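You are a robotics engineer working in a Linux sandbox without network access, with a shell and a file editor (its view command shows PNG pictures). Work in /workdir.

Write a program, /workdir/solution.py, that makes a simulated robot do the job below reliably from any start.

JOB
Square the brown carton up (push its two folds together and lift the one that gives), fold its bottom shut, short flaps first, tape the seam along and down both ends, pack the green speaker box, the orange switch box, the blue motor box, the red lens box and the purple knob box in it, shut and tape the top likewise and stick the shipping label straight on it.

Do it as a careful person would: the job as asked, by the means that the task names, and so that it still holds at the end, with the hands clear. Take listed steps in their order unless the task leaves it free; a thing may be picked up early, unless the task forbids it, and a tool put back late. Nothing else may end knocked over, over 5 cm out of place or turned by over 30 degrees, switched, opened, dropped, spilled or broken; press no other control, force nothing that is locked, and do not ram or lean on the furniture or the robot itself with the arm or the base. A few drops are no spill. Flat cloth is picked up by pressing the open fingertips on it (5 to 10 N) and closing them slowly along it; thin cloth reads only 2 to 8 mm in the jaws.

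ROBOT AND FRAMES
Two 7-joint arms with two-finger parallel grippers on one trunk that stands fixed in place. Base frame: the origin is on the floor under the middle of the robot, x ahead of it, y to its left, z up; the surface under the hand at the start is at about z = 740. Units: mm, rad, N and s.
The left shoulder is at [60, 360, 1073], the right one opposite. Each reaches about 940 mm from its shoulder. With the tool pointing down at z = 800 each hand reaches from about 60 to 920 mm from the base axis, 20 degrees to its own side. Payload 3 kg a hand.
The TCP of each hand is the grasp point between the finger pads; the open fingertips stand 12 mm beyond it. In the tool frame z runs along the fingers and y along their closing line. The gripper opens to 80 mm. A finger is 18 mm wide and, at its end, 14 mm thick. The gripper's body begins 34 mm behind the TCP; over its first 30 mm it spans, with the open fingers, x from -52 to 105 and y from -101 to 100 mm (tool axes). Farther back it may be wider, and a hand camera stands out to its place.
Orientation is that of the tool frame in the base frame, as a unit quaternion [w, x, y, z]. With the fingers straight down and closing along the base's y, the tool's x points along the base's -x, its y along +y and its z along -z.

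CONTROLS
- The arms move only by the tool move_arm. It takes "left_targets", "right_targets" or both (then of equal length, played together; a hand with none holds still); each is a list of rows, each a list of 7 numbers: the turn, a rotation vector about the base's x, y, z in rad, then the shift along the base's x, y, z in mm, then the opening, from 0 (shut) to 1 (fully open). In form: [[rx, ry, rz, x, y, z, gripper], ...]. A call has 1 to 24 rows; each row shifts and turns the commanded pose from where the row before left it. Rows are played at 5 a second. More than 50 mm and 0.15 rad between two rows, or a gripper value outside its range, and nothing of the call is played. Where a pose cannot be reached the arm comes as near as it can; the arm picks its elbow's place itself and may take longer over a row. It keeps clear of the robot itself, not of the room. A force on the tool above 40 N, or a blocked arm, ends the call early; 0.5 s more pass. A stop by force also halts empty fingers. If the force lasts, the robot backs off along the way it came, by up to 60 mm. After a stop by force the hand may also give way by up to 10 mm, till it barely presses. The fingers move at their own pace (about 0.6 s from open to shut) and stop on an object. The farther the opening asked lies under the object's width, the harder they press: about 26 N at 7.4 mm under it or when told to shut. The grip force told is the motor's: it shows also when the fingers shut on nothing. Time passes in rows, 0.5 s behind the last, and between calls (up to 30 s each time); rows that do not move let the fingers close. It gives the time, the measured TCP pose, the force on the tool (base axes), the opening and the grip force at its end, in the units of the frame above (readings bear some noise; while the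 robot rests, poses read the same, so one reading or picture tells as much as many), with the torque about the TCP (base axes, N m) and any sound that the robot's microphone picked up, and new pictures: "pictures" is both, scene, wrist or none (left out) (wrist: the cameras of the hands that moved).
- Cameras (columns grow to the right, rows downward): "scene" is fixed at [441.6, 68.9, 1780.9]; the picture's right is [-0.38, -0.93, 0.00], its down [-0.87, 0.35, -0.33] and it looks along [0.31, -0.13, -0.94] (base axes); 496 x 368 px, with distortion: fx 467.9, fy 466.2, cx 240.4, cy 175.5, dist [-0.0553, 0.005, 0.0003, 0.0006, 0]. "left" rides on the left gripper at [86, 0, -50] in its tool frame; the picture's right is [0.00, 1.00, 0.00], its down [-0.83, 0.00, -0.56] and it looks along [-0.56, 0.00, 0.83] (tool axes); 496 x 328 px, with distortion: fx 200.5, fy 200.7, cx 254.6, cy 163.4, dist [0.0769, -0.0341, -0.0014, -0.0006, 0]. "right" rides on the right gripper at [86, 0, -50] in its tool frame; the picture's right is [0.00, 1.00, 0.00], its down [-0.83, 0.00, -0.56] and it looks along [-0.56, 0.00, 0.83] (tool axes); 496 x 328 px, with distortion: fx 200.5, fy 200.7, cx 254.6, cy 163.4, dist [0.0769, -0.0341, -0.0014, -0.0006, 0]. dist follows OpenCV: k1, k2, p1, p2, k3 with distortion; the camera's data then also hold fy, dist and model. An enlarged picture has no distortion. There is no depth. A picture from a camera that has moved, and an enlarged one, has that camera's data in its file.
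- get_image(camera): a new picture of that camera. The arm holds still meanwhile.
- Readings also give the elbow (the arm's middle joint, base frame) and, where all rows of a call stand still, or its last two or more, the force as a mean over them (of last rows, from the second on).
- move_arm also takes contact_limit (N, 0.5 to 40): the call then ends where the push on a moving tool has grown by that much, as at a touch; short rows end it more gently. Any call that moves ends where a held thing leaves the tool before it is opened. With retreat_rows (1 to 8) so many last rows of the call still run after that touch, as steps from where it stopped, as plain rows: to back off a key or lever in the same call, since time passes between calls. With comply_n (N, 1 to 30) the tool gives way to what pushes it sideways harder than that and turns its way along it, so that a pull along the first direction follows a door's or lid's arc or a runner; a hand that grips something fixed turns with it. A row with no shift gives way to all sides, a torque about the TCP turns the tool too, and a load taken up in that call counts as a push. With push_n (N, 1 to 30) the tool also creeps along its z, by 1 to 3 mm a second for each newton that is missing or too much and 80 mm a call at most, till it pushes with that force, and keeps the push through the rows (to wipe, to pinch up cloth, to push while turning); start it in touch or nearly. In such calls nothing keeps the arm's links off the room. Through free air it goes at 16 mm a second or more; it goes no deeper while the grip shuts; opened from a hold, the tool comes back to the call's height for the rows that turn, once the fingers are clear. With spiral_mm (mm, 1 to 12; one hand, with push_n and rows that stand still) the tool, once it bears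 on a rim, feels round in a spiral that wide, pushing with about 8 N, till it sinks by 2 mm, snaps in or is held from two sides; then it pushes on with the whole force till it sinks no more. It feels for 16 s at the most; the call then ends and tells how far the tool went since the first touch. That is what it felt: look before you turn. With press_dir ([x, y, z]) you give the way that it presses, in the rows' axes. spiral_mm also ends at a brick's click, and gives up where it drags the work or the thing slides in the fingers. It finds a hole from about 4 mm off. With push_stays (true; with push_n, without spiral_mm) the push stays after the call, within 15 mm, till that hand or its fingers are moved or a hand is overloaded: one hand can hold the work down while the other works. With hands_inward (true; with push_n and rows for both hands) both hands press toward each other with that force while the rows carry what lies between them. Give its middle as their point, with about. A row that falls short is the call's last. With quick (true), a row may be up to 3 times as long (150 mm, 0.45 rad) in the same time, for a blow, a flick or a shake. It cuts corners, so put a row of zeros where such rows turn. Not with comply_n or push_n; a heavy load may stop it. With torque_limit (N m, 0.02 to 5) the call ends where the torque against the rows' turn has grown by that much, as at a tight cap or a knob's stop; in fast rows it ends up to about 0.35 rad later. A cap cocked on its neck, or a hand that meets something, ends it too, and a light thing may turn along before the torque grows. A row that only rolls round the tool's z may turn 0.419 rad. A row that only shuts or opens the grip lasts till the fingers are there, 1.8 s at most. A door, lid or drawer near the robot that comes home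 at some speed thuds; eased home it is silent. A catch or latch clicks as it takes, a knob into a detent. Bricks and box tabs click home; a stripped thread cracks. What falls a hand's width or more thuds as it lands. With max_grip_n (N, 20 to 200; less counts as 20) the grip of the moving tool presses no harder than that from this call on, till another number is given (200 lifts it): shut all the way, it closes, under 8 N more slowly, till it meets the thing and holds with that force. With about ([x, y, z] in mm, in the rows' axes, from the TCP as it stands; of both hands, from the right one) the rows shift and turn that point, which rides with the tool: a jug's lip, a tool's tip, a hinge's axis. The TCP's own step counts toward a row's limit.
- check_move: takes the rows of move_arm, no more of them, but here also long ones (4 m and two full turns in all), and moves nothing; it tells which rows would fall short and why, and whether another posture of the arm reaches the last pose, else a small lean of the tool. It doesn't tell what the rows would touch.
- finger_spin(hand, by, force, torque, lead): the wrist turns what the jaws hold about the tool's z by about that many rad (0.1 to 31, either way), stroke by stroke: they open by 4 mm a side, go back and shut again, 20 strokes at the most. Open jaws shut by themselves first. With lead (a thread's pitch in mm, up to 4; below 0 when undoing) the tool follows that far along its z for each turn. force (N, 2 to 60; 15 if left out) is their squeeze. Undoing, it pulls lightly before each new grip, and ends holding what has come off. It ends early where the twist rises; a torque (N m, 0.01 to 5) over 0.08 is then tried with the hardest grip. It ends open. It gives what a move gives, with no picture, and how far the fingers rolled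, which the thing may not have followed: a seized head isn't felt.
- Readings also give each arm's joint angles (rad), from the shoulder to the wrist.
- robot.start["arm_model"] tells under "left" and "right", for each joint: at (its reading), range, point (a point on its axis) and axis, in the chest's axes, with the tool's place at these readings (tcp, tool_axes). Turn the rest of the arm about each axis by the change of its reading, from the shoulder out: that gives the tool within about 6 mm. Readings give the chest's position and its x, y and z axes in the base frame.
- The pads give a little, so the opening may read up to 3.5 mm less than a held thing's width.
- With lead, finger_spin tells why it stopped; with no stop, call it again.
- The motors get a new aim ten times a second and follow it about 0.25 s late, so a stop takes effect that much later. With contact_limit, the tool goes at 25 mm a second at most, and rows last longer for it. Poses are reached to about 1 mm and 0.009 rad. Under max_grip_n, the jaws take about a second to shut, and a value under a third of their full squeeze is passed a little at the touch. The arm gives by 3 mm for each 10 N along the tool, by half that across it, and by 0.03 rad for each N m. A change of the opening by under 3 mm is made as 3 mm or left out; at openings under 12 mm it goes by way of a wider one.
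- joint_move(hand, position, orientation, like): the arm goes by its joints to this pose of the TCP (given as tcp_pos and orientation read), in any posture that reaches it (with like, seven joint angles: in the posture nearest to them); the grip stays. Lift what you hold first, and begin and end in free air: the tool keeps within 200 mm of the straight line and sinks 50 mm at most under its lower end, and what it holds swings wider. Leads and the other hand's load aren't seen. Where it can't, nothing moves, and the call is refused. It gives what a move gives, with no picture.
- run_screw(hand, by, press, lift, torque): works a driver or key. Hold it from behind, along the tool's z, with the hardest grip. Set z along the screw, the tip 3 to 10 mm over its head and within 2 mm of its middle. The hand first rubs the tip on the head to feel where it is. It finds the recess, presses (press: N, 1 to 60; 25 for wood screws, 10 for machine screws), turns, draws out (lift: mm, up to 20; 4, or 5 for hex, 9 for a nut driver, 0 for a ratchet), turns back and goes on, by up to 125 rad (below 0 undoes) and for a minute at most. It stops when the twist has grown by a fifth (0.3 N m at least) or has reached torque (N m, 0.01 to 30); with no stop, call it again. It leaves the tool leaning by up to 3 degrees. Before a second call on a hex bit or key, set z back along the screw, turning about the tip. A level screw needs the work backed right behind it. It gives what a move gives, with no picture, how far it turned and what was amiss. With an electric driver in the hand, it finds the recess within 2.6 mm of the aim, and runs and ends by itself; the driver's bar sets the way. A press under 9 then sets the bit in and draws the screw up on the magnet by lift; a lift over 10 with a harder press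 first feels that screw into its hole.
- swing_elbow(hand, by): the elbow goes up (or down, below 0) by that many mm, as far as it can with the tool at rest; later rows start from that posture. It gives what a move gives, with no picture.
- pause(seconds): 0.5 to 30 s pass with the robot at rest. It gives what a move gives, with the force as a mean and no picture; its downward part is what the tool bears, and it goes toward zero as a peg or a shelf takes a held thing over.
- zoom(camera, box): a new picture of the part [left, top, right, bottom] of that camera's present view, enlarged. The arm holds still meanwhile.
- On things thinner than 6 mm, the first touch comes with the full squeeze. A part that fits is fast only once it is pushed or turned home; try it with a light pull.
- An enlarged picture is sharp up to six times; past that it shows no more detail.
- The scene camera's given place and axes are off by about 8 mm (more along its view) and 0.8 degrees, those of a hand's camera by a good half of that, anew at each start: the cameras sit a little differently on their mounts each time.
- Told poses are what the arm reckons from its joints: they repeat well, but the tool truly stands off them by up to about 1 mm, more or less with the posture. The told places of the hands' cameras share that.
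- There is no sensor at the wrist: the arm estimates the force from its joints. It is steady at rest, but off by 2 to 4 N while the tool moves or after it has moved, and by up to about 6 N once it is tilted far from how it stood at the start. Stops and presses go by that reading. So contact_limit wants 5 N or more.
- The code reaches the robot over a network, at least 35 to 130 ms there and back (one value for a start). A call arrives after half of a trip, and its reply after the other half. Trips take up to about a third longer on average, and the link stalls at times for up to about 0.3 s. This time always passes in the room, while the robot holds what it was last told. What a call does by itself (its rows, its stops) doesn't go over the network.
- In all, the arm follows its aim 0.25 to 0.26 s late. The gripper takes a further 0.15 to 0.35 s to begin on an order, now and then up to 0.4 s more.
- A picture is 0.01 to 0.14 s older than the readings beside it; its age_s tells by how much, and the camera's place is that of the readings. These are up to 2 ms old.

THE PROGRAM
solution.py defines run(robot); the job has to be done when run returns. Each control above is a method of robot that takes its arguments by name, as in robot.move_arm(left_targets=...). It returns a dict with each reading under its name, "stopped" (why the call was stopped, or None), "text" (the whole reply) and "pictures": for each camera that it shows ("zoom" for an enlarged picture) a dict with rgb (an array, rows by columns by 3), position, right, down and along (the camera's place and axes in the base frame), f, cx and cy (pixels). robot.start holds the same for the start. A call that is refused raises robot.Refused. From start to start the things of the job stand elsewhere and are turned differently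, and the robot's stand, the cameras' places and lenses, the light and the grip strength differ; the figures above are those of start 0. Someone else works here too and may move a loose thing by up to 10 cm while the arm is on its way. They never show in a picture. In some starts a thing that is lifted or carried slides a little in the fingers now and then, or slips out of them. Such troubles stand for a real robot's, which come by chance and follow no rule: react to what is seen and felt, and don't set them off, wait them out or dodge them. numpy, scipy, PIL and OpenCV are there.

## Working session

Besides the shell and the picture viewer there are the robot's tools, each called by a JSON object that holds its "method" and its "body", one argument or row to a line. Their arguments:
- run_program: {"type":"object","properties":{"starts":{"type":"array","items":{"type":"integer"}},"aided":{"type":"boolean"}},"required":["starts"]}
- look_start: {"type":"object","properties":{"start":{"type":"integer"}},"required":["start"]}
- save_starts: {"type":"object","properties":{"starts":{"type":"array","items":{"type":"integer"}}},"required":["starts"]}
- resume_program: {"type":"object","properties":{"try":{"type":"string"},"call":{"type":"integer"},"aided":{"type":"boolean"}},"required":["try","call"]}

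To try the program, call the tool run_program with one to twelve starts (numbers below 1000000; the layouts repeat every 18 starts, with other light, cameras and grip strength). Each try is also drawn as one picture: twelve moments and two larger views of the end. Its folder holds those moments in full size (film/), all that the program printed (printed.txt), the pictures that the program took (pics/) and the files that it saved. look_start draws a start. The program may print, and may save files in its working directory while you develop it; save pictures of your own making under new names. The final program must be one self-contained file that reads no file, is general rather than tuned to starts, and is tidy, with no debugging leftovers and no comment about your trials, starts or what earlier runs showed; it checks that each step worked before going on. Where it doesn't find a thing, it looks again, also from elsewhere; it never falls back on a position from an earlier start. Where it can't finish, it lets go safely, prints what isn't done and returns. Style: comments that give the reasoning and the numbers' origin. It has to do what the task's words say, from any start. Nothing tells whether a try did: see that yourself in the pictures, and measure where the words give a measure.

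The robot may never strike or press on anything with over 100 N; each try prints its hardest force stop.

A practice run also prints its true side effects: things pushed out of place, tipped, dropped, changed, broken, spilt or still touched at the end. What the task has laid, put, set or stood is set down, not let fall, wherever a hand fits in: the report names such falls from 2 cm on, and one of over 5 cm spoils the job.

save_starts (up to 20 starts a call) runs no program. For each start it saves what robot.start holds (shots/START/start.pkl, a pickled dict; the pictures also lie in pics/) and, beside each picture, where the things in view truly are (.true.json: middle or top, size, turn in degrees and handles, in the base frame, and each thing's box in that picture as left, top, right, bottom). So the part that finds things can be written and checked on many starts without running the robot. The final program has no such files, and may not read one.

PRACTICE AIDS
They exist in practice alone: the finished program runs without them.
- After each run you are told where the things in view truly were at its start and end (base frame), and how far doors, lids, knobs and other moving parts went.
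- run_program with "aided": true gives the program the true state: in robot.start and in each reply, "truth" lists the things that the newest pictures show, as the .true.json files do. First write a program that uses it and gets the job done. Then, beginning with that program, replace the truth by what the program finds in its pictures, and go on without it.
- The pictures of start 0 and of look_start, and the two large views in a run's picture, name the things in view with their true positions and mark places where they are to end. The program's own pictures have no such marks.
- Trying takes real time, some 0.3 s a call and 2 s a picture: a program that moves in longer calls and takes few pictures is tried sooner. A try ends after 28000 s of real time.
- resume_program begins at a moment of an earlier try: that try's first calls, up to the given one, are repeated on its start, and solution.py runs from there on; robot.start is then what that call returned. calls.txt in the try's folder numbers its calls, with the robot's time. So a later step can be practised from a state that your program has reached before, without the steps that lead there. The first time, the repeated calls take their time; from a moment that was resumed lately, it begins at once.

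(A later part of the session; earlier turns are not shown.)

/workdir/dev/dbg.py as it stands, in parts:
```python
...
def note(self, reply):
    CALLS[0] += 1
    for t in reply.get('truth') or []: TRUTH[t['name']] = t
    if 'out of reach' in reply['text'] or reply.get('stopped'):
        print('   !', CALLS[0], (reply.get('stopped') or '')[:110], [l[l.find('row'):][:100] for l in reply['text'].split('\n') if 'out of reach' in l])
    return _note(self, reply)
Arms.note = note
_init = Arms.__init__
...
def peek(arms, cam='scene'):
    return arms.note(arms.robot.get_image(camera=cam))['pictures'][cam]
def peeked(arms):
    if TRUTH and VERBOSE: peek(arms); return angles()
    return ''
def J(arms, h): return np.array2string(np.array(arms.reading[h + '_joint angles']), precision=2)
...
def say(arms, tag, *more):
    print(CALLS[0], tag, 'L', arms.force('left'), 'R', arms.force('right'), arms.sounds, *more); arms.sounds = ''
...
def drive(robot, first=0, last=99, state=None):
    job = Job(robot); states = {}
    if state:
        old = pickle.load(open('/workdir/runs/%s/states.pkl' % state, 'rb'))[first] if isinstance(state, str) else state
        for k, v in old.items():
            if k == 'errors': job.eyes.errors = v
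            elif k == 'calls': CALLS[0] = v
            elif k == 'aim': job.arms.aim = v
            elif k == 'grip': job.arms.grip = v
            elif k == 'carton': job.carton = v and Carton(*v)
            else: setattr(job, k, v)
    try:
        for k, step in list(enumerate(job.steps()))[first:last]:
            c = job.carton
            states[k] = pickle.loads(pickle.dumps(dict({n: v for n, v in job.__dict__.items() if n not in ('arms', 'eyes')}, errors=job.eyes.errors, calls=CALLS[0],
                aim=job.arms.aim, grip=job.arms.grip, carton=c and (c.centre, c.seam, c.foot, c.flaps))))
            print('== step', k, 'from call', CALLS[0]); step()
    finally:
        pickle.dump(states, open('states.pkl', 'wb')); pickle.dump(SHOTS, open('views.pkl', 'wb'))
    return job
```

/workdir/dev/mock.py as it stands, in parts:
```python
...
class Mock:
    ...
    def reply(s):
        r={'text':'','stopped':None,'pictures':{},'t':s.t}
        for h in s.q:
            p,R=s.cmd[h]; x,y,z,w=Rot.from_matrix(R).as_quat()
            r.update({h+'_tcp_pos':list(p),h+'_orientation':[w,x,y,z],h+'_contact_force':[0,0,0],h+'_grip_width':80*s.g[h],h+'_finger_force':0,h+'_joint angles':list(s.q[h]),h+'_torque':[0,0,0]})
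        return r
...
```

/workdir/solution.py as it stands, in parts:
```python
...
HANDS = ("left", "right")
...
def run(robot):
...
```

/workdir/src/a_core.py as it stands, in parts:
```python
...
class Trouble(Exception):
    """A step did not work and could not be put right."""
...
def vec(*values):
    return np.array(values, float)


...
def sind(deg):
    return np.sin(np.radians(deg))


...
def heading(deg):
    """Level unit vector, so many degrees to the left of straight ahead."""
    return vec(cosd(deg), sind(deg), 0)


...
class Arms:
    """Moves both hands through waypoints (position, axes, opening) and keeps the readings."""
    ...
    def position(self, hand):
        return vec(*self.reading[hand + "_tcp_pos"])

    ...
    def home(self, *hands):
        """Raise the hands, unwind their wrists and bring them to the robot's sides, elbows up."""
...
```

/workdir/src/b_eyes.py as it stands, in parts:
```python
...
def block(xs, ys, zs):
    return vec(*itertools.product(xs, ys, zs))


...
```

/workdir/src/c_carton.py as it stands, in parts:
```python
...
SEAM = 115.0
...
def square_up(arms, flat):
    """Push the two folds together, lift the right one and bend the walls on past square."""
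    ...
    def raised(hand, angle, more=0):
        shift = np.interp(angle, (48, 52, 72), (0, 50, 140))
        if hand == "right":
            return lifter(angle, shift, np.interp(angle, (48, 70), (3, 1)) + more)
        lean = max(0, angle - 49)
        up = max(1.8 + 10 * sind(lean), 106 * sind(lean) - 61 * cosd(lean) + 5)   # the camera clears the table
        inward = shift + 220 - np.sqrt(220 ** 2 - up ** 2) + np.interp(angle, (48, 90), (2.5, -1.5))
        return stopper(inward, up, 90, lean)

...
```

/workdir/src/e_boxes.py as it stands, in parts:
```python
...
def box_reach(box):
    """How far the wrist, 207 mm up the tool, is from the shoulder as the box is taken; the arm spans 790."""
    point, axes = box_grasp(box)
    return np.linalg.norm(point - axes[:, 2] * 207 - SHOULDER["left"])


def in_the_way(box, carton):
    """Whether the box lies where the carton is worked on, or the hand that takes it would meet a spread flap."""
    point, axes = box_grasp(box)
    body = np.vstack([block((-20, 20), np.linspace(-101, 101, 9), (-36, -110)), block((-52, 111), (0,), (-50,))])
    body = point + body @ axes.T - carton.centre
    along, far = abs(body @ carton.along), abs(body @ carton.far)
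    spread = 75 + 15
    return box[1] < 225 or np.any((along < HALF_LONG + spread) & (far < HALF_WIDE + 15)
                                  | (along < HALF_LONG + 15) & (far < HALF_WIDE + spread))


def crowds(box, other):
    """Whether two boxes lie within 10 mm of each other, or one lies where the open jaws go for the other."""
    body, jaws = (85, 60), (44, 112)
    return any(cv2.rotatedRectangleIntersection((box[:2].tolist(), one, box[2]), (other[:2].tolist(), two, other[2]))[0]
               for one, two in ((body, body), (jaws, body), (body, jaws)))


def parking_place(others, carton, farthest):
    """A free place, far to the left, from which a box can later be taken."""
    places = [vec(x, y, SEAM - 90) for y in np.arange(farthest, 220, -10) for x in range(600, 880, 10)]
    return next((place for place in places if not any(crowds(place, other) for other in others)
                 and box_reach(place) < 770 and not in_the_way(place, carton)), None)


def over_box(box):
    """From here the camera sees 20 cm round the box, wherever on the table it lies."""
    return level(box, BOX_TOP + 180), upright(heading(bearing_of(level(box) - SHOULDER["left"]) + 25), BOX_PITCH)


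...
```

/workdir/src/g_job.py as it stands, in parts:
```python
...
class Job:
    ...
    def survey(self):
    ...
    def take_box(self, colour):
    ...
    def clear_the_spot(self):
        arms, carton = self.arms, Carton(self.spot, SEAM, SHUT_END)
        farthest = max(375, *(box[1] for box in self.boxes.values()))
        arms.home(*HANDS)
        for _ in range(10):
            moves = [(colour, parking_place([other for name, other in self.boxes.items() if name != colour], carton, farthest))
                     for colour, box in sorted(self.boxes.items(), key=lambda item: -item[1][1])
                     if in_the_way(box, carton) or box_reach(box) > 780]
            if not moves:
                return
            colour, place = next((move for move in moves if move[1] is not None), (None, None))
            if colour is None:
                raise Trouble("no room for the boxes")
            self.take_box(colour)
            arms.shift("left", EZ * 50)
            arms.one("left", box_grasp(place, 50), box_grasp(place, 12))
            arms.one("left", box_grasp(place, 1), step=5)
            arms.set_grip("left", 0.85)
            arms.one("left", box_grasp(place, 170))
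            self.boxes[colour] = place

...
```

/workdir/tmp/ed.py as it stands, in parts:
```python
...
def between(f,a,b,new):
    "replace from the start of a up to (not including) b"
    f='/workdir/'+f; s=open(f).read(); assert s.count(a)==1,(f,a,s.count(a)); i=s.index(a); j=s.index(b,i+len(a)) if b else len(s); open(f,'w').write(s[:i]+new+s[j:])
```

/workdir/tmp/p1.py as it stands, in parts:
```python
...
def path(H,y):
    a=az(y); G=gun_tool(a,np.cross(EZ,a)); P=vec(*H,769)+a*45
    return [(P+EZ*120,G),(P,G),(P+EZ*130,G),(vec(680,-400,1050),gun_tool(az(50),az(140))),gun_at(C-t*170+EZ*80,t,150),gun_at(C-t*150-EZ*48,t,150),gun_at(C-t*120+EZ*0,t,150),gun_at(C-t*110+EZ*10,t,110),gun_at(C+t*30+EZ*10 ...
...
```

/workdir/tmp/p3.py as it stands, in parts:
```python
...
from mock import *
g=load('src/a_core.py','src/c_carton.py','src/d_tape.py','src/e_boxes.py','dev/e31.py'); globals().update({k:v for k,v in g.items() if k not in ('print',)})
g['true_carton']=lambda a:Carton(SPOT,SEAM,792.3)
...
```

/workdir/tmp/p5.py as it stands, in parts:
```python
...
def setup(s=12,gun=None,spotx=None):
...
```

```bash
cd /workdir; python3 - <<'E'
import sys; sys.path.insert(0,'tmp'); from ed import *
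between('src/e_boxes.py','def parking_place','def over_box','''def parking_moves(boxes, carton):
    """The shortest list of (colour, new place) found by trial that leaves no box in the way.
    Each trial packs the boxes toward another corner of the table's near left part."""
    farthest = max(378, *(box[1] for box in boxes.values()))
    places = [place for place in block(range(625, 816, 10), np.arange(farthest, 220, -10), (SEAM - 90,))
              if not in_the_way(place, carton)]
    chance, plans = np.random.default_rng(0), []
    for trial in range(120):
        corner = heading(chance.uniform(0, 180))
        places.sort(key=lambda place: -place @ corner)
        lying, moves = dict(boxes), []
        left_over = {colour for colour in boxes if in_the_way(boxes[colour], carton)}
        for colour in [*chance.permutation(list(boxes)), *chance.permutation(list(boxes))]:
            if colour in left_over or left_over and chance.random() < trial / 200:
                place = next((place for place in places
                              if not any(crowds(place, lying[other]) for other in lying if other != colour)), None)
                if place is not None:
                    lying[colour] = place
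                    moves.append((str(colour), place))
                    left_over.discard(colour)
        if not left_over:
            plans.append(moves)
    if not plans:
        raise Trouble("there is no room to put the boxes aside")
    return min(plans, key=len)


''')
sub('src/e_boxes.py','return box[1] < 225 or np.any(','return box[1] < 225 or box_reach(box) > 780 or np.any(')
between('src/g_job.py','        farthest = max','            self.take_box(colour)\n            arms.shift','''        arms.home(*HANDS)
        for colour, place in parking_moves(self.boxes, carton):
''')
E
cat > tmp/p6.py <<'E'
from p5 import *
import time
for s in range(18):
    g,m,job=setup(s); job.survey(); t=time.time()
    try: mv=g['parking_moves'](job.boxes,g['Carton'](job.spot,115,54))
    except Exception as e: print(s,e); continue
    print(s,'%.1fs'%(time.time()-t),[(c[0],int(p[0]),int(p[1])) for c,p in mv])
E
cd tmp; python3 p6.py
```

```text
0 0.9s [('p', 625, 378), ('g', 725, 378), ('b', 815, 348), ('r', 695, 288), ('o', 805, 248)]
1 1.4s [('p', 775, 238), ('b', 805, 378), ('r', 645, 378), ('g', 675, 288)]
2 0.5s [('p', 625, 378), ('r', 805, 378), ('g', 815, 278)]
3 1.1s [('o', 725, 378), ('g', 815, 348), ('b', 685, 288), ('p', 785, 258)]
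4 1.3s [('b', 725, 381), ('r', 695, 291), ('p', 815, 351), ('g', 805, 251)]
5 0.8s [('b', 695, 378), ('p', 795, 378), ('r', 735, 298), ('g', 815, 238)]
6 1.0s [('b', 785, 410), ('p', 665, 310), ('r', 755, 320), ('o', 815, 250)]
7 1.0s [('b', 695, 287), ('p', 805, 367), ('g', 795, 267)]
8 0.9s [('g', 805, 378), ('r', 685, 378), ('p', 705, 288)]
9 1.4s [('g', 625, 378), ('r', 725, 378), ('p', 695, 288), ('b', 815, 348)]
10 0.8s [('b', 625, 378), ('p', 725, 378), ('r', 815, 348), ('g', 695, 288), ('o', 805, 248)]
11 1.9s [('r', 715, 402), ('p', 685, 312), ('b', 815, 402), ('g', 785, 312)]
12 0.5s [('b', 755, 418), ('r', 815, 348)]
13 1.4s [('b', 815, 378), ('r', 715, 378), ('o', 815, 278), ('p', 625, 368), ('g', 715, 278)]
14 0.9s [('g', 805, 378), ('r', 715, 368), ('o', 625, 358), ('b', 675, 278)]
15 1.1s [('p', 815, 387), ('b', 815, 287), ('o', 725, 277), ('g', 625, 317)]
16 1.5s [('o', 625, 378), ('b', 805, 238), ('r', 725, 378), ('p', 695, 288), ('g', 815, 348)]
17 0.8s [('b', 625, 378), ('p', 725, 378), ('r', 815, 348), ('g', 695, 288), ('o', 805, 248)]
```

```bash
cd /workdir; cat > dev/b.sh <<'E'
#!/bin/bash
# b.sh "args of drive" -> dev build of solution.py
cd /workdir; printf '\n\ndef run(robot):\n    drive(robot, %s)\n' "$1" > tmp/run.py
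dev/mk.sh src/a_core.py src/b_eyes.py src/c_carton.py src/d_tape.py src/e_boxes.py src/f_label.py src/g_job.py dev/dbg.py ${2} tmp/run.py
E
chmod +x dev/b.sh; dev/b.sh "0, 99"
```

```text
(no output)
```

{"method": "run_program", "body": {
  "starts": [12],
  "aided": true
}}

```text
start 12: the program crashed; ended at 128 s after 85 calls; force stops 1, the hardest at 40 N; side effects: wj carton right is still touched; wj carton back is still touched; wj carton left is still touched; picture: runs/057_start12/film.png
truly, at the start (base frame, mm): brown carton middle [700.0, 65.0, 742.0], turned -90.0 degrees; green speaker box middle [649.0, 310.0, 757.0], turned -117.0 degrees; brown carton inside top [655.0, 65.0, 818.0], turned -90.0 degrees; orange switch box middle [640.0, 418.0, 757.0], turned 77.0 degrees; blue motor box middle [837.0, 366.0, 757.0], turned 125.0 degrees; red lens box middle [758.0, 228.0, 757.0], turned -175.0 degrees; purple knob box middle [539.0, 319.0, 757.0], turned 87.0 degrees; shipping label middle [870.0, -245.0, 815.0], turned -90.0 degrees; brown carton back bottom flap middle [611.0, -85.0, 751.0], turned to 0.0 degrees (shut 90.0, open 0.0); brown carton back wall middle [700.0, -85.0, 751.0], turned to 178.0 degrees (shut 90.0, open 0.0); brown carton back top flap middle [789.0, -85.0, 751.0], turned to 0.0 degrees (shut 90.0, open 0.0); brown carton front bottom flap middle [611.0, 65.0, 742.0], turned to 0.0 degrees (shut 90.0, open 0.0); brown carton left bottom flap middle [615.0, 100.0, 748.0], turned to 0.0 degrees (shut 90.0, open 0.0); brown carton left wall middle [700.0, 100.0, 748.0], turned to 2.0 degrees (shut 90.0, open 0.0); brown carton front top flap middle [789.0, 65.0, 742.0], turned to 0.0 degrees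 (shut 90.0, open 0.0); brown carton left top flap middle [785.0, 100.0, 748.0], turned to 0.0 degrees (shut 90.0, open 0.0)
truly, at the end (base frame, mm): brown carton middle [669.0, -55.0, 742.0], turned -91.0 degrees; green speaker box middle [649.0, 310.0, 757.0], turned -117.0 degrees; brown carton inside top [625.0, -54.0, 819.0], turned -91.0 degrees; orange switch box middle [640.0, 418.0, 757.0], turned 77.0 degrees; blue motor box middle [754.0, 414.0, 757.0], turned 25.0 degrees; red lens box middle [813.0, 344.0, 757.0], turned -155.0 degrees; purple knob box middle [539.0, 319.0, 757.0], turned 87.0 degrees; shipping label middle [870.0, -245.0, 815.0], turned -90.0 degrees; brown carton left wall middle [670.0, 25.0, 813.0], turned to 65.1 degrees (shut 90.0, open 0.0); brown carton right wall middle [668.0, -198.0, 812.0], turned to 65.1 degrees (shut 90.0, open 0.0); brown carton left top flap middle [755.0, 25.0, 813.0], turned to 0.0 degrees (shut 90.0, open 0.0); brown carton right bottom flap middle [583.0, -197.0, 811.0], turned to 0.0 degrees (shut 90.0, open 0.0); brown carton right top flap middle [753.0, -199.0, 811.0], turned to 0.0 degrees (shut 90.0, open 0.0); brown carton back wall middle [669.0, -118.0, 882.0], turned to 114.9 degrees (shut 90.0, open 0.0); brown carton left bottom flap middle [585.0, 26.0, 813.0], turned to 0.0 degrees (shut 90.0, open 0.0); brown carton front top flap middle [758.0, -56.0, 742.0], turned to 0.1 degrees (shut 90.0, open 0.0)
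truly, parts that move: brown carton back bottom flap turns from 90 (shut) to 0 (open) degrees: 0 at the start, 0 to 0 on the way, 0 at the end; brown carton back wall turns from 90 (shut) to 0 (open) degrees: 178 at the start, 114.9 to 178 on the way, 114.9 at the end; brown carton back top flap turns from 90 (shut) to 0 (open) degrees: 0 at the start, 0 to 0 on the way, 0 at the end; brown carton front bottom flap turns from 90 (shut) to 0 (open) degrees: 0 at the start, 0 to 0.1 on the way, 0.1 at the end; brown carton left bottom flap turns from 90 (shut) to 0 (open) degrees: 0 at the start, 0 to 0 on the way, 0 at the end; brown carton left wall turns from 90 (shut) to 0 (open) degrees: 2 at the start, 2 to 65.1 on the way, 65.1 at the end; brown carton front top flap turns from 90 (shut) to 0 (open) degrees: 0 at the start, 0 to 0.1 on the way, 0.1 at the end; brown carton left top flap turns from 90 (shut) to 0 (open) degrees: 0 at the start, 0 to 0 on the way, 0 at the end
, 224.8,   5.4]), 'purple': array([537.6, 315.6, -92.8])}
== step 1 from call 17
24 blue L [0.1 0.5 1.7] R [ 0.9  0.6 -1. ]  [837.8 369.7 -54.8] 0.7878787878787878 [837. 366. 757. 125.   0.]
31 blue L [ 1.3  1.7 -0.1] R [ 1.  -0.6 -0.7]  [770.5 367.4 -54.7] 1.0 [769. 364. 757. 125.   0.]
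42 red L [0.6 1.7 1.6] R [1.2 2.  0.4]  [759.6 230.4   5. ] 0.8787878787878788 [ 758.  228.  757. -175.    0.]
== step 2 from call 50
57 see L [-0.2  1.5  2.4] R [ 0.7 -2.3 -0.5]  [699.   65.9 -89.8] 0.85 Bbf=0 Btf=0 fbf=0 ftf=0 lbf=0 ltf=0 lw=2 rbf=0 rtf=0 | [700.  -10.  746.5] [700.  65.] yaw -90.0
63 pressed L [-2.9  3.1 12.3] R [-5.  -1.2 16.7] 
64 slid L [5.2 4.1 9.9] R [ 7.7  2.9 13. ] 
72 see L [1.5 0.3 2.3] R [ 1.  -0.1 -0.5]  [668.7  56.4 -90.3] 0.84 Bbf=0 Btf=0 fbf=0 ftf=0 lbf=0 ltf=0 lw=2 rbf=0 rtf=0 | [669.  -19.5 746.5] [670.  55.] yaw -90.0
80 sq24 L [-0.8 14.1  2. ] R [  0.8 -11.1   2.7]  Bbf=0 Btf=0 fbf=0 ftf=0 lbf=0 ltf=0 lw=23 rbf=0 rtf=0 | [670.  -12.5 774. ] [670.  56.] yaw -90.0
84 sq48 L [-1.5  6.9  0.4] R [ 1.1 -5.5  2.2]  Bbf=0 Btf=0 fbf=0 ftf=0 lbf=0 ltf=0 lw=48 rbf=0 rtf=0 | [670.5   5.5 800. ] [671.  55.] yaw -91.0
   ! 85 stopped in row 12 (left hand): the force on the tool passed its limit at 40 N (the readings are from after the []
Traceback (most recent call last):
  File "solution.py", line 1146, in run
    drive(robot, 0, 99)
    ~~~~~^^^^^^^^^^^^^^
  File "solution.py", line 1139, in drive
    print('== step', k, 'from call', CALLS[0]); step()
                                                ~~~~^^
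  File "solution.py", line 1009, in square
    self.lying = square_up(self.arms, self.flat)
                 ~~~~~~~~~^^^^^^^^^^^^^^^^^^^^^^
  File "solution.py", line 522, in square_up
    arms.move(**both(raised, *[(angle,) for angle in (49, 50, 51, *range(52, 85, 4))]), step=15); say(arms, 'sq84', peeked(arms))
    ~~~~~~~~~^^^^^^^^^^^^^^^^^^^^^^^^^^^^^^^^^^^^^^^^^^^^^^^^^^^^^^^^^^^^^^^^^^^^^^^^^^^^^^^^^^^
  File "solution.py", line 146, in move
    raise Trouble("a move was cut short (%s)" % (reply["stopped"] or "out of reach"))
<run_path>.Trouble: a move was cut short (stopped in row 12 (left hand): the force on the tool passed its limit at 40 N (the readings are from after the stop); the commanded pose is now the measured one)
```

```bash
cd /workdir; cat dev/e9.py; ls runs/057_start12/film; sed -n 80,90p runs/057_start12/calls.txt | cut -c1-300
```

```text
def run(robot):
    b=Bot(robot)
    t=b.truth['brown carton']; c=vec(*t['centre'][:2],740); u=rot(EZ,t['yaw'])@EX; w=np.cross(EZ,u)
    def show(tag):
        T=b.truth
        print(tag,b.force('right'),b.force('left'),[T[k]['now'] for k in T if 'left wall' in k],T['brown carton']['centre'],T['brown carton']['yaw'],T['brown carton']['tilt'],b.last['stopped'])
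    R0=frame(-EZ,-w)
    L=lambda a,z: c+u*a+EZ*z
    RL=rot(w,-2)@R0
    KL=vec(0,-14,12); KR=vec(0,14,12)
    RR=rot(w,10)@R0
    b.go(left=[(L(-130,100),RL,0.0)],right=[(L(290,100),RR,0.0)])
    b.go(left=[(L(-116,7)-RL@KL,RL),(L(-111,1.8)-RL@KL,RL)],right=[(L(266,14)-RR@KR,RR),(L(261,9.5)-RR@KR,RR)],pictures='scene')
    def C(th,F):
        r=np.radians(th); p=vec(110+150*np.cos(r),3.5+150*np.sin(r)); d=unit(p-vec(-110,3.5))
        p=p-d*F*0.5+vec(0,1)
        return L(*p),L(-110+F*0.5*d[0],1.8)
    def arc(ths,F,RR,RL,KL,pic='none'):
        l=[];r=[]
        for th in ths:
            a,bb=C(th,F); r.append((a-RR@KR,RR)); l.append((bb-RL@KL,RL))
        b.go(left=l,right=r,pictures=pic); show('%d'%ths[-1])
    arc([2,2],14,RR,RL,KL); arc([3,4,6,8,11,14,17,20,24],18,RR,RL,KL);arc([24,24],7,RR,RL,KL)
    a,bb=C(24,7); way=[]
    for k in range(1,13):
        ph=np.radians(90*k/12); R=rot(EZ,-90*k/12)@R0
        ext=14*np.cos(ph)+9*np.sin(ph)
        # the corner rolls along the fold: follow it so that the carton stays
        K=vec(-9,-14,12)
        way.append((bb+R0@vec(-9,0,0)-R@K,R))
    b.go(left=way); show('turned')
    RL=b.cmd['left'][1]; KL=vec(-9,-14,12)-RL.T@R0@vec(-9,0,0)
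    arc([28,32,36,40,44,48],6,RR,RL,KL)
    RL0=RL; K=vec(-9,-14,12); side=R0@vec(-9,0,0)
    def pose(ph,d=0):
        r=np.radians(ph); be=max(0,ph-49); rb=np.radians(be)
        sh=np.interp(ph,[48,52,72],[0,50,140])
        h=max(1.8+10*np.sin(rb),106*np.sin(rb)-61*np.cos(rb)+5)
        R=rot(w,-be)@RL0
        ua=-110+sh+220-np.sqrt(220**2-h*h)+np.interp(ph,[48,90],[2.5,-1.5])
        dd=np.interp(ph,[48,70],[3,1])+d
        return (L(ua,h)+side-R@K,R),(L(110+sh+(150-dd)*np.cos(r),4.5+(150-dd)*np.sin(r))-RR@KR,RR)
    def arc2(ths,d=0,pic='none'):
        W=[pose(t,d) for t in ths]
        b.go(left=[x[0] for x in W],right=[x[1] for x in W],pictures=pic,step=15); show('%d'%ths[-1])
    arc2([49,50,51,52,56,60]); arc2([64,68,72]); arc2([76,80,84]); arc2([88,92,95],2,'scene'); arc2([95,95],4)
    p=b.cmd['left'][0]
    b.go(left=[(p-u*4-EZ*2,None),(p-u*8-EZ*3,None),(p-u*8-EZ*3,None)]); show('left 8')
    b.go(left=[(p-u*15+EZ*5,None),(p-u*60+EZ*70,None),(p-u*120+EZ*220,None)]); show('left off')
    P=lambda x,d:pose(x,d)[1]
    for a in (105,115,125,135):
        b.go(right=[P(x,3) for x in (a-7,a-3,a)]); show(a)
    for a in (125,115,105,95,85,75):
        b.go(right=[P(x,1 if a>100 else -1) for x in (a+7,a+3,a)]); show(a)
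00_0s.png
01_11s.png
02_23s.png
03_34s.png
04_47s.png
05_60s.png
06_73s.png
07_86s.png
08_100s.png
09_113s.png
10_119s.png
11_128s.png
80 119.4 s get_image
81 120.4 s move_arm
82 123.4 s move_arm
83 125.1 s move_arm
84 125.2 s get_image
85 128.1 s move_arm
```

View /workdir/runs/057_start12/film.png

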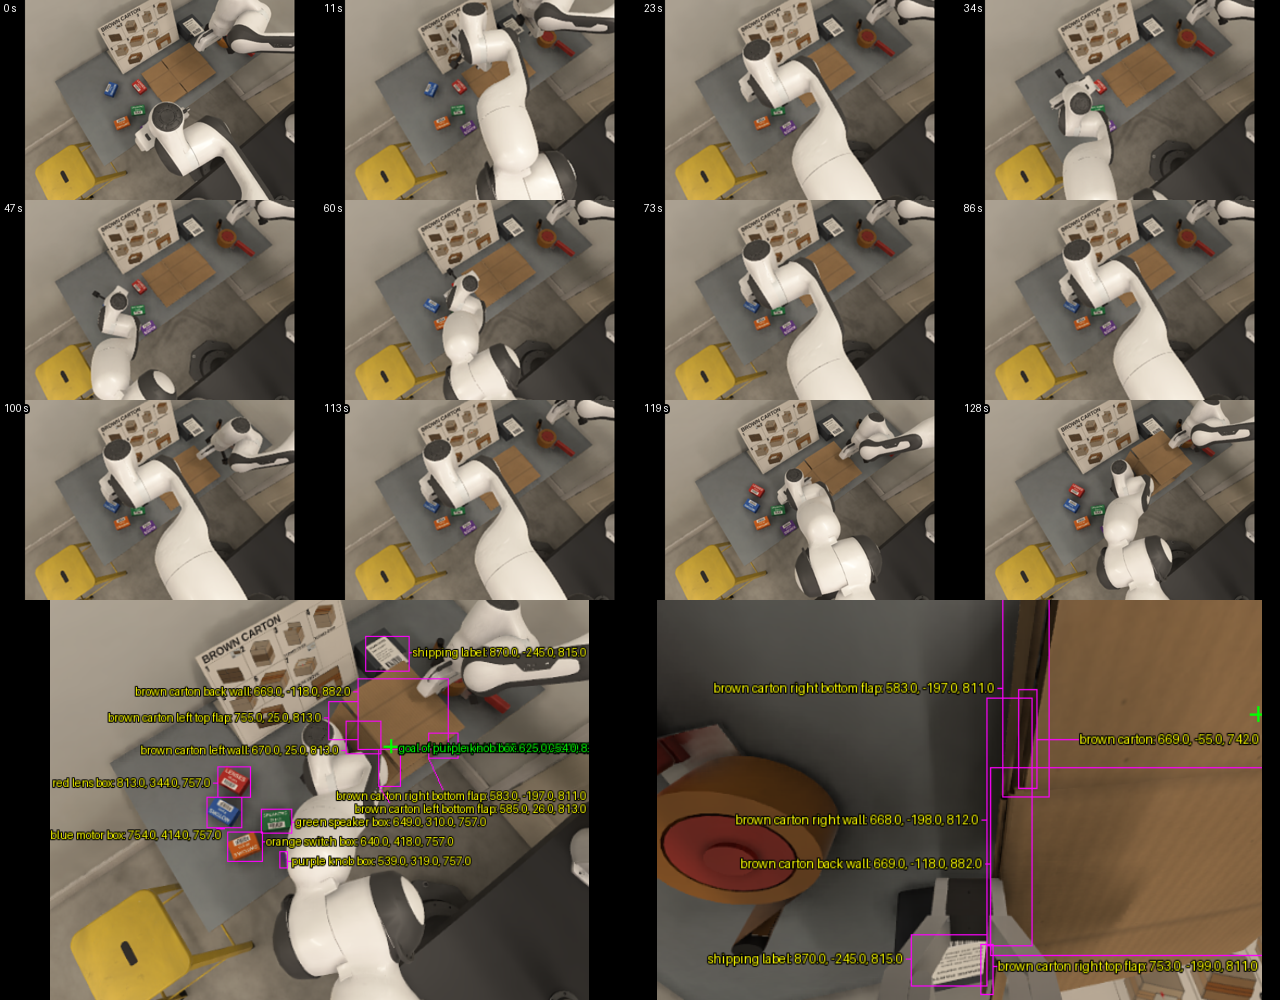

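```bash
cd /workdir; python3 - <<'E'
import sys; sys.path.insert(0,'tmp'); from ed import *
sub('dev/dbg.py','''if 'out of reach' in l])
''','''if 'out of reach' in l])
        for h in HANDS: print('     ', h, vec(*reply[h + '_tcp_pos']), 'F', vec(*reply[h + '_contact_force']), 'T', np.round(reply[h + '_torque'], 2), 'q', *np.round(reply[h + '_joint angles'], 2))
''')
sub('dev/dbg.py','''    finally:
''','''    except Trouble as e:
        import traceback; print('TROUBLE', str(e)[:60], [(f.name, f.lineno) for f in traceback.extract_tb(e.__traceback__)][1:])
    finally:
''')
E
cat > dev/x.py <<'E'


def run(robot):
    arms = Arms(robot); CALLS[0] = 72
    arms.home(*HANDS)
    mv = Arms.move
    def move(self, left=None, right=None, **k):
        if left and right and k.get('step') == 15:
            for l, r in zip(left, right):
                mv(self, [l], [r], **k); say(self, 'row', self.position('left'), np.round(self.reading['left_torque'], 2), J(self, 'left'), peeked(self)[28:34])
            return True
        return mv(self, left, right, **k)
    Arms.move = move
    try: square_up(arms, vec(668.7, 56.4, -90.3))
    except Trouble: peek(arms, 'left')
E
cat > dev/x.sh <<'E'
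#!/bin/bash
cd /workdir; dev/mk.sh src/a_core.py src/b_eyes.py src/c_carton.py src/d_tape.py src/e_boxes.py src/f_label.py src/g_job.py dev/dbg.py ${1:-dev/x.py}
E
chmod +x dev/x.sh; dev/x.sh
```

```text
(no output)
```

{"method": "resume_program", "body": {
  "try": "057_start12",
  "call": 72,
  "aided": true
}}

```text
start 12: the program ran to its end; ended at 133 s after 28 calls; force stops 1, the hardest at 40 N; side effects: wj carton right is still touched; wj carton back is still touched; wj carton left is still touched; picture: runs/058_start12/film.png
truly, at the start (base frame, mm): brown carton middle [700.0, 65.0, 742.0], turned -90.0 degrees; green speaker box middle [649.0, 310.0, 757.0], turned -117.0 degrees; brown carton inside top [655.0, 65.0, 818.0], turned -90.0 degrees; orange switch box middle [640.0, 418.0, 757.0], turned 77.0 degrees; blue motor box middle [837.0, 366.0, 757.0], turned 125.0 degrees; red lens box middle [758.0, 228.0, 757.0], turned -175.0 degrees; purple knob box middle [539.0, 319.0, 757.0], turned 87.0 degrees; shipping label middle [870.0, -245.0, 815.0], turned -90.0 degrees; brown carton back bottom flap middle [611.0, -85.0, 751.0], turned to 0.0 degrees (shut 90.0, open 0.0); brown carton back wall middle [700.0, -85.0, 751.0], turned to 178.0 degrees (shut 90.0, open 0.0); brown carton back top flap middle [789.0, -85.0, 751.0], turned to 0.0 degrees (shut 90.0, open 0.0); brown carton front bottom flap middle [611.0, 65.0, 742.0], turned to 0.0 degrees (shut 90.0, open 0.0); brown carton left bottom flap middle [615.0, 100.0, 748.0], turned to 0.0 degrees (shut 90.0, open 0.0); brown carton left wall middle [700.0, 100.0, 748.0], turned to 2.0 degrees (shut 90.0, open 0.0); brown carton front top flap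 middle [789.0, 65.0, 742.0], turned to 0.0 degrees (shut 90.0, open 0.0); brown carton left top flap middle [785.0, 100.0, 748.0], turned to 0.0 degrees (shut 90.0, open 0.0)
truly, at the end (base frame, mm): brown carton middle [670.0, -55.0, 742.0], turned -91.0 degrees; green speaker box middle [649.0, 310.0, 757.0], turned -117.0 degrees; orange switch box middle [640.0, 418.0, 757.0], turned 77.0 degrees; blue motor box middle [754.0, 414.0, 757.0], turned 25.0 degrees; red lens box middle [813.0, 344.0, 757.0], turned -155.0 degrees; purple knob box middle [539.0, 319.0, 757.0], turned 87.0 degrees; shipping label middle [870.0, -245.0, 815.0], turned -90.0 degrees; brown carton left wall middle [671.0, 26.0, 813.0], turned to 65.2 degrees (shut 90.0, open 0.0); brown carton right wall middle [668.0, -198.0, 811.0], turned to 65.2 degrees (shut 90.0, open 0.0); brown carton left top flap middle [756.0, 25.0, 813.0], turned to 0.0 degrees (shut 90.0, open 0.0); brown carton right bottom flap middle [583.0, -196.0, 811.0], turned to 0.0 degrees (shut 90.0, open 0.0); brown carton right top flap middle [752.0, -199.0, 811.0], turned to 0.0 degrees (shut 90.0, open 0.0); brown carton back wall middle [669.0, -117.0, 882.0], turned to 114.8 degrees (shut 90.0, open 0.0); brown carton left bottom flap middle [586.0, 27.0, 813.0], turned to 0.0 degrees (shut 90.0, open 0.0); brown carton front top flap middle [758.0, -56.0, 742.0], turned to 0.1 degrees (shut 90.0, open 0.0); brown carton back bottom flap middle [580.0, -116.0, 882.0], turned to 0.0 degrees (shut 90.0, open 0.0)
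truly, parts that move: brown carton back bottom flap turns from 90 (shut) to 0 (open) degrees: 0 at the start, 0 to 0 on the way, 0 at the end; brown carton back wall turns from 90 (shut) to 0 (open) degrees: 178 at the start, 114.8 to 178 on the way, 114.8 at the end; brown carton back top flap turns from 90 (shut) to 0 (open) degrees: 0 at the start, 0 to 0 on the way, 0 at the end; brown carton front bottom flap turns from 90 (shut) to 0 (open) degrees: 0 at the start, 0 to 0.1 on the way, 0.1 at the end; brown carton left bottom flap turns from 90 (shut) to 0 (open) degrees: 0 at the start, 0 to 0 on the way, 0 at the end; brown carton left wall turns from 90 (shut) to 0 (open) degrees: 2 at the start, 2 to 65.2 on the way, 65.2 at the end; brown carton front top flap turns from 90 (shut) to 0 (open) degrees: 0 at the start, 0 to 0.1 on the way, 0.1 at the end; brown carton left top flap turns from 90 (shut) to 0 (open) degrees: 0 at the start, 0 to 0 on the way, 0 at the end
80 sq24 L [-0.9 14.1  2.3] R [  1.4 -11.5   2.9]  Bbf=0 Btf=0 fbf=0 lbf=0 ltf=0 lw=24 rbf=0 rtf=0 | [670.5 -12.5 774.5] [671.  56.] yaw -90.0
84 sq48 L [-1.3  5.9  0.2] R [ 1.2 -4.8  2.4]  Bbf=0 Btf=0 fbf=0 ftf=0 lbf=0 ltf=0 lw=48 rbf=0 rtf=0 | [670.    5.5 800. ] [671.  55.] yaw -91.0
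86 row L [-0.4  5.1  1.5] R [ 1.8 -2.1  0.2]  [692.5 162.8 753.6] [-0.1  0.   0. ] [-0.01  0.86  0.33  1.7  -0.42  0.65 -1.02] 0 ltf=
88 row L [-0.3  6.5  0.3] R [ 1.2 -1.6  2. ]  [692.6 151.1 753.9] [-0.2 -0.1 -0.1] [ 0.    0.87  0.34  1.68 -0.41  0.65 -1.01] 0 ltf=
90 row L [2.2 5.6 1.5] R [ 1.2 -2.6  0.6]  [692.8 138.3 753.5] [-0.1  0.3 -0.1] [ 0.01  0.88  0.35  1.67 -0.4   0.66 -1.01] 0 ltf=
92 row L [ 0.3  5.3 -0.5] R [ 0.9 -2.8  0.5]  [692.3 126.1 753.8] [-0.3  0.1 -0.1] [ 0.01  0.89  0.37  1.66 -0.39  0.65 -1.01] 0 ltf=
94 row L [-0.4  3.9 -1. ] R [ 0.8 -2.7  1. ]  [692.4 108.3 753.9] [-0.2 -0.  -0.1] [-0.01  0.92  0.41  1.65 -0.36  0.62 -1.04] 0 ltf=
96 row L [ 0.9  2.5 -0.2] R [ 2.7 -0.5  0.2]  [692.3  91.  753.3] [-0.1  0.1 -0.1] [-0.03  0.94  0.45  1.64 -0.33  0.59 -1.07] 0 ltf=
98 row L [-1.2  3.9  2. ] R [ 2.2 -1.7  0.8]  [692.2  73.5 754. ] [-0.  0.  0.] [-0.06  0.97  0.5   1.63 -0.29  0.56 -1.1 ] 0 ltf=
   ! 99 stopped in row 2 (left hand): the force on the tool passed its limit at 40 N (the readings are from after the  []
      left [692.2  69.3 754.1] F [1.2 2.4 1.8] T [ 0.1  0.1 -0. ] q -0.07 0.98 0.52 1.63 -0.29 0.55 -1.11
      right [ 666.4 -242.2  889.3] F [ 1.7 -0.5 -0.3] T [-0.2  0.1  0.2] q 0.06 0.44 0.11 1.98 0.19 0.71 0.02
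```

```bash
cd /workdir; python3 - <<'E'
import sys; sys.path.insert(0,'tmp'); from ed import *
sub('src/c_carton.py','up = max(1.8 + 10 * sind(lean),','up = max(2.3 + 20 * sind(lean),')
E
dev/b.sh "2, 99, '057_start12'"
```

```text
(no output)
```

{"method": "resume_program", "body": {
  "try": "057_start12",
  "call": 50,
  "aided": true
}}

```text
start 12: the program ran to its end; ended at 1049 s after 516 calls; force stops 0; side effects: none; picture: runs/059_start12/film.png
truly, at the start (base frame, mm): brown carton middle [700.0, 65.0, 742.0], turned -90.0 degrees; green speaker box middle [649.0, 310.0, 757.0], turned -117.0 degrees; brown carton inside top [655.0, 65.0, 818.0], turned -90.0 degrees; orange switch box middle [640.0, 418.0, 757.0], turned 77.0 degrees; blue motor box middle [837.0, 366.0, 757.0], turned 125.0 degrees; red lens box middle [758.0, 228.0, 757.0], turned -175.0 degrees; purple knob box middle [539.0, 319.0, 757.0], turned 87.0 degrees; shipping label middle [870.0, -245.0, 815.0], turned -90.0 degrees; brown carton back bottom flap middle [611.0, -85.0, 751.0], turned to 0.0 degrees (shut 90.0, open 0.0); brown carton back wall middle [700.0, -85.0, 751.0], turned to 178.0 degrees (shut 90.0, open 0.0); brown carton back top flap middle [789.0, -85.0, 751.0], turned to 0.0 degrees (shut 90.0, open 0.0); brown carton front bottom flap middle [611.0, 65.0, 742.0], turned to 0.0 degrees (shut 90.0, open 0.0); brown carton left bottom flap middle [615.0, 100.0, 748.0], turned to 0.0 degrees (shut 90.0, open 0.0); brown carton left wall middle [700.0, 100.0, 748.0], turned to 2.0 degrees (shut 90.0, open 0.0); brown carton front top flap middle [789.0, 65.0, 742.0], turned to 0.0 degrees (shut 90.0, open 0.0); brown carton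 left top flap middle [785.0, 100.0, 748.0], turned to 0.0 degrees (shut 90.0, open 0.0)
truly, at the end (base frame, mm): brown carton middle [705.0, 28.0, 792.0], turned -65.0 degrees; shipping label middle [870.0, -245.0, 815.0], turned -90.0 degrees; brown carton left top flap middle [605.0, 62.0, 839.0], turned to 89.5 degrees (shut 90.0, open 0.0); brown carton back top flap middle [601.0, -22.0, 845.0], turned to 87.0 degrees (shut 90.0, open 0.0); brown carton right top flap middle [668.0, -71.0, 839.0], turned to 89.5 degrees (shut 90.0, open 0.0); brown carton front top flap middle [671.0, 12.0, 845.0], turned to 87.1 degrees (shut 90.0, open 0.0); brown carton left wall middle [588.0, 96.0, 792.0], turned to 89.7 degrees (shut 90.0, open 0.0); brown carton back wall middle [567.0, -38.0, 792.0], turned to 90.3 degrees (shut 90.0, open 0.0); brown carton right wall middle [684.0, -106.0, 792.0], turned to 89.7 degrees (shut 90.0, open 0.0); red tape gun middle [676.0, -393.0, 769.0], turned 13.0 degrees
truly, parts that move: brown carton back bottom flap turns from 90 (shut) to 0 (open) degrees: 0 at the start, -4.2 to 90 on the way, 90 at the end; brown carton back wall turns from 90 (shut) to 0 (open) degrees: 178 at the start, 45 to 178 on the way, 90.3 at the end; brown carton back top flap turns from 90 (shut) to 0 (open) degrees: 0 at the start, -90.2 to 87 on the way, 87 at the end; brown carton front bottom flap turns from 90 (shut) to 0 (open) degrees: 0 at the start, -4.6 to 90 on the way, 90 at the end; brown carton left bottom flap turns from 90 (shut) to 0 (open) degrees: 0 at the start, 0 to 118 on the way, 89.7 at the end; brown carton left wall turns from 90 (shut) to 0 (open) degrees: 2 at the start, 2 to 135 on the way, 89.7 at the end; brown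 carton front top flap turns from 90 (shut) to 0 (open) degrees: 0 at the start, -93.6 to 87.7 on the way, 87.1 at the end; brown carton left top flap turns from 90 (shut) to 0 (open) degrees: 0 at the start, -111.1 to 104.3 on the way, 89.5 at the end
 116.0
== step 14 from call 427
434 gun L [ 1.5  0.  12.5] R [ 1.2  1.  -2. ]  [ 587.8 -433.2   12. ] 0.9666666666666667 [ 587. -435.   11.]
437 gun gripped L [ 1.5  0.1 12.5] R [-0.9  1.  -3.1]  22.2
446 wall 48 -3.5 L [ 1.4  0.2 12.6] R [ 3.5 -1.9 -6.9] heard: rip
452 wall 30 -3.5 L [ 1.4  0.1 12.4] R [ 2.7 -3.3 -7.4] heard: rip
457 wall 10 -2.0 L [ 1.3  0.  12.9] R [ 3.8 -1.2 -7.5] heard: rip
460 top 1.0 L [ 1.6 -0.6 12.2] R [ 0.2  3.8 -7. ] heard: rip
461 -84 L [ 1.9 -0.8 11.9] R [ 2.1  2.7 -3.9] heard: rip
462 -64 L [ 1.5 -0.8 11.9] R [-0.7  0.8 -4.8] heard: rip
463 -44 L [ 1.8 -0.7 11.7] R [-0.7  0.9 -2.3] heard: rip
464 -24 L [ 1.5 -0.7 11.8] R [ 1.1  0.3 -2.3] heard: rip
465 -4 L [ 1.4 -0.8 11.8] R [-0.5  2.  -3.6] heard: rip
466 16 L [ 1.6 -0.8 11.9] R [-1.6  2.7 -4.3] heard: rip
468 lifted L [ 0.8  0.2 12.2] R [-0.2  2.2 -9.1] heard: rip, snap piv 0.1 h [-45.3   0.2   0.5]
482 see L [-1.2  0.6  0.4] R [ 0.3  1.8 -1. ]  [634.6  -2.2 116.1] 0.92 Bbf=90 Btf=86 fbf=90 ftf=87 lbf=89 ltf=89 lw=89 rbf=89 rtf=89 | [635.  -1. 792.] [566. -35.] yaw 116.0
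== step 15 from call 482
504 see L [-0.3  0.4  2.4] R [ 0.8  1.3 -0.6]  [635.3  -4.9 -64.4] 0.93 Bbf=90 Btf=86 fbf=90 ftf=87 lbf=89 ltf=89 lw=89 rbf=89 rtf=89 | [636.  -5. 792.] [705.  28.] yaw -65.0
== step 16 from call 504
509 held L [-0.9 -1.4  9.7] R [ 1.2  2.5 -1.2]  Bbf=90 Btf=86 fbf=90 ftf=87 lbf=89 ltf=89 lw=89 rbf=89 rtf=89 | [636.  -5. 792.] [705.  28.] yaw -65.0
== step 17 from call 509
516 gun L [-0.7 -0.4 10.2] R [ 0.7  1.6 -0.6]  [ 587.7 -430.1   12.4] 0.9166666666666666 [ 587. -432.   12.]
519 gun gripped L [-0.5 -0.3  9.7] R [ 1.   2.2 -1.5]  22.2
528 wall 48 -3.5 L [-0.3 -0.3 10.4] R [ 1.7 -1.4 -8.6] heard: rip
535 wall 30 -5.0 L [ 0.  -0.6 10. ] R [ 3.4 -4.4 -7.8] heard: rip
541 wall 10 -3.5 L [-0.1 -0.8 10.3] R [ 3.8 -0.4 -8.5] heard: rip
544 top 1.0 L [-0.1 -0.2  9.9] R [ 0.6  1.8 -7.2] heard: rip
545 -84 L [ 0.1 -0.5 10. ] R [ 0.1  1.5 -1.1] heard: rip
546 -64 L [ 0.2 -0.8  9.8] R [ 0.   2.2 -2.1] heard: rip
547 -44 L [ 0.  -0.7  9.9] R [ 2.8  0.2 -0.7] heard: rip
548 -24 L [ 0.3 -0.8  9.4] R [1.1 1.6 0.4] heard: rip
549 -4 L [-0.2 -0.4 10.1] R [0.6 0.7 0.3] heard: rip
550 16 L [ 0.3 -0.8  9.6] R [-0.9  2.7 -1.5] heard: rip
552 lifted L [-0.3 -0.1 10.3] R [-1.   2.7 -8.2] heard: snap piv 0.2 h [-45.3  -0.2   0.8]
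566 see L [ 0.4 -0.5  0.8] R [ 0.3  0.  -1.2]  [635.5  -5.1 115.6] 0.88 Bbf=90 Btf=87 fbf=90 ftf=87 lbf=89 ltf=89 lw=89 rbf=89 rtf=89 | [636.  -5. 792.] [705.  28.] yaw -65.0
```

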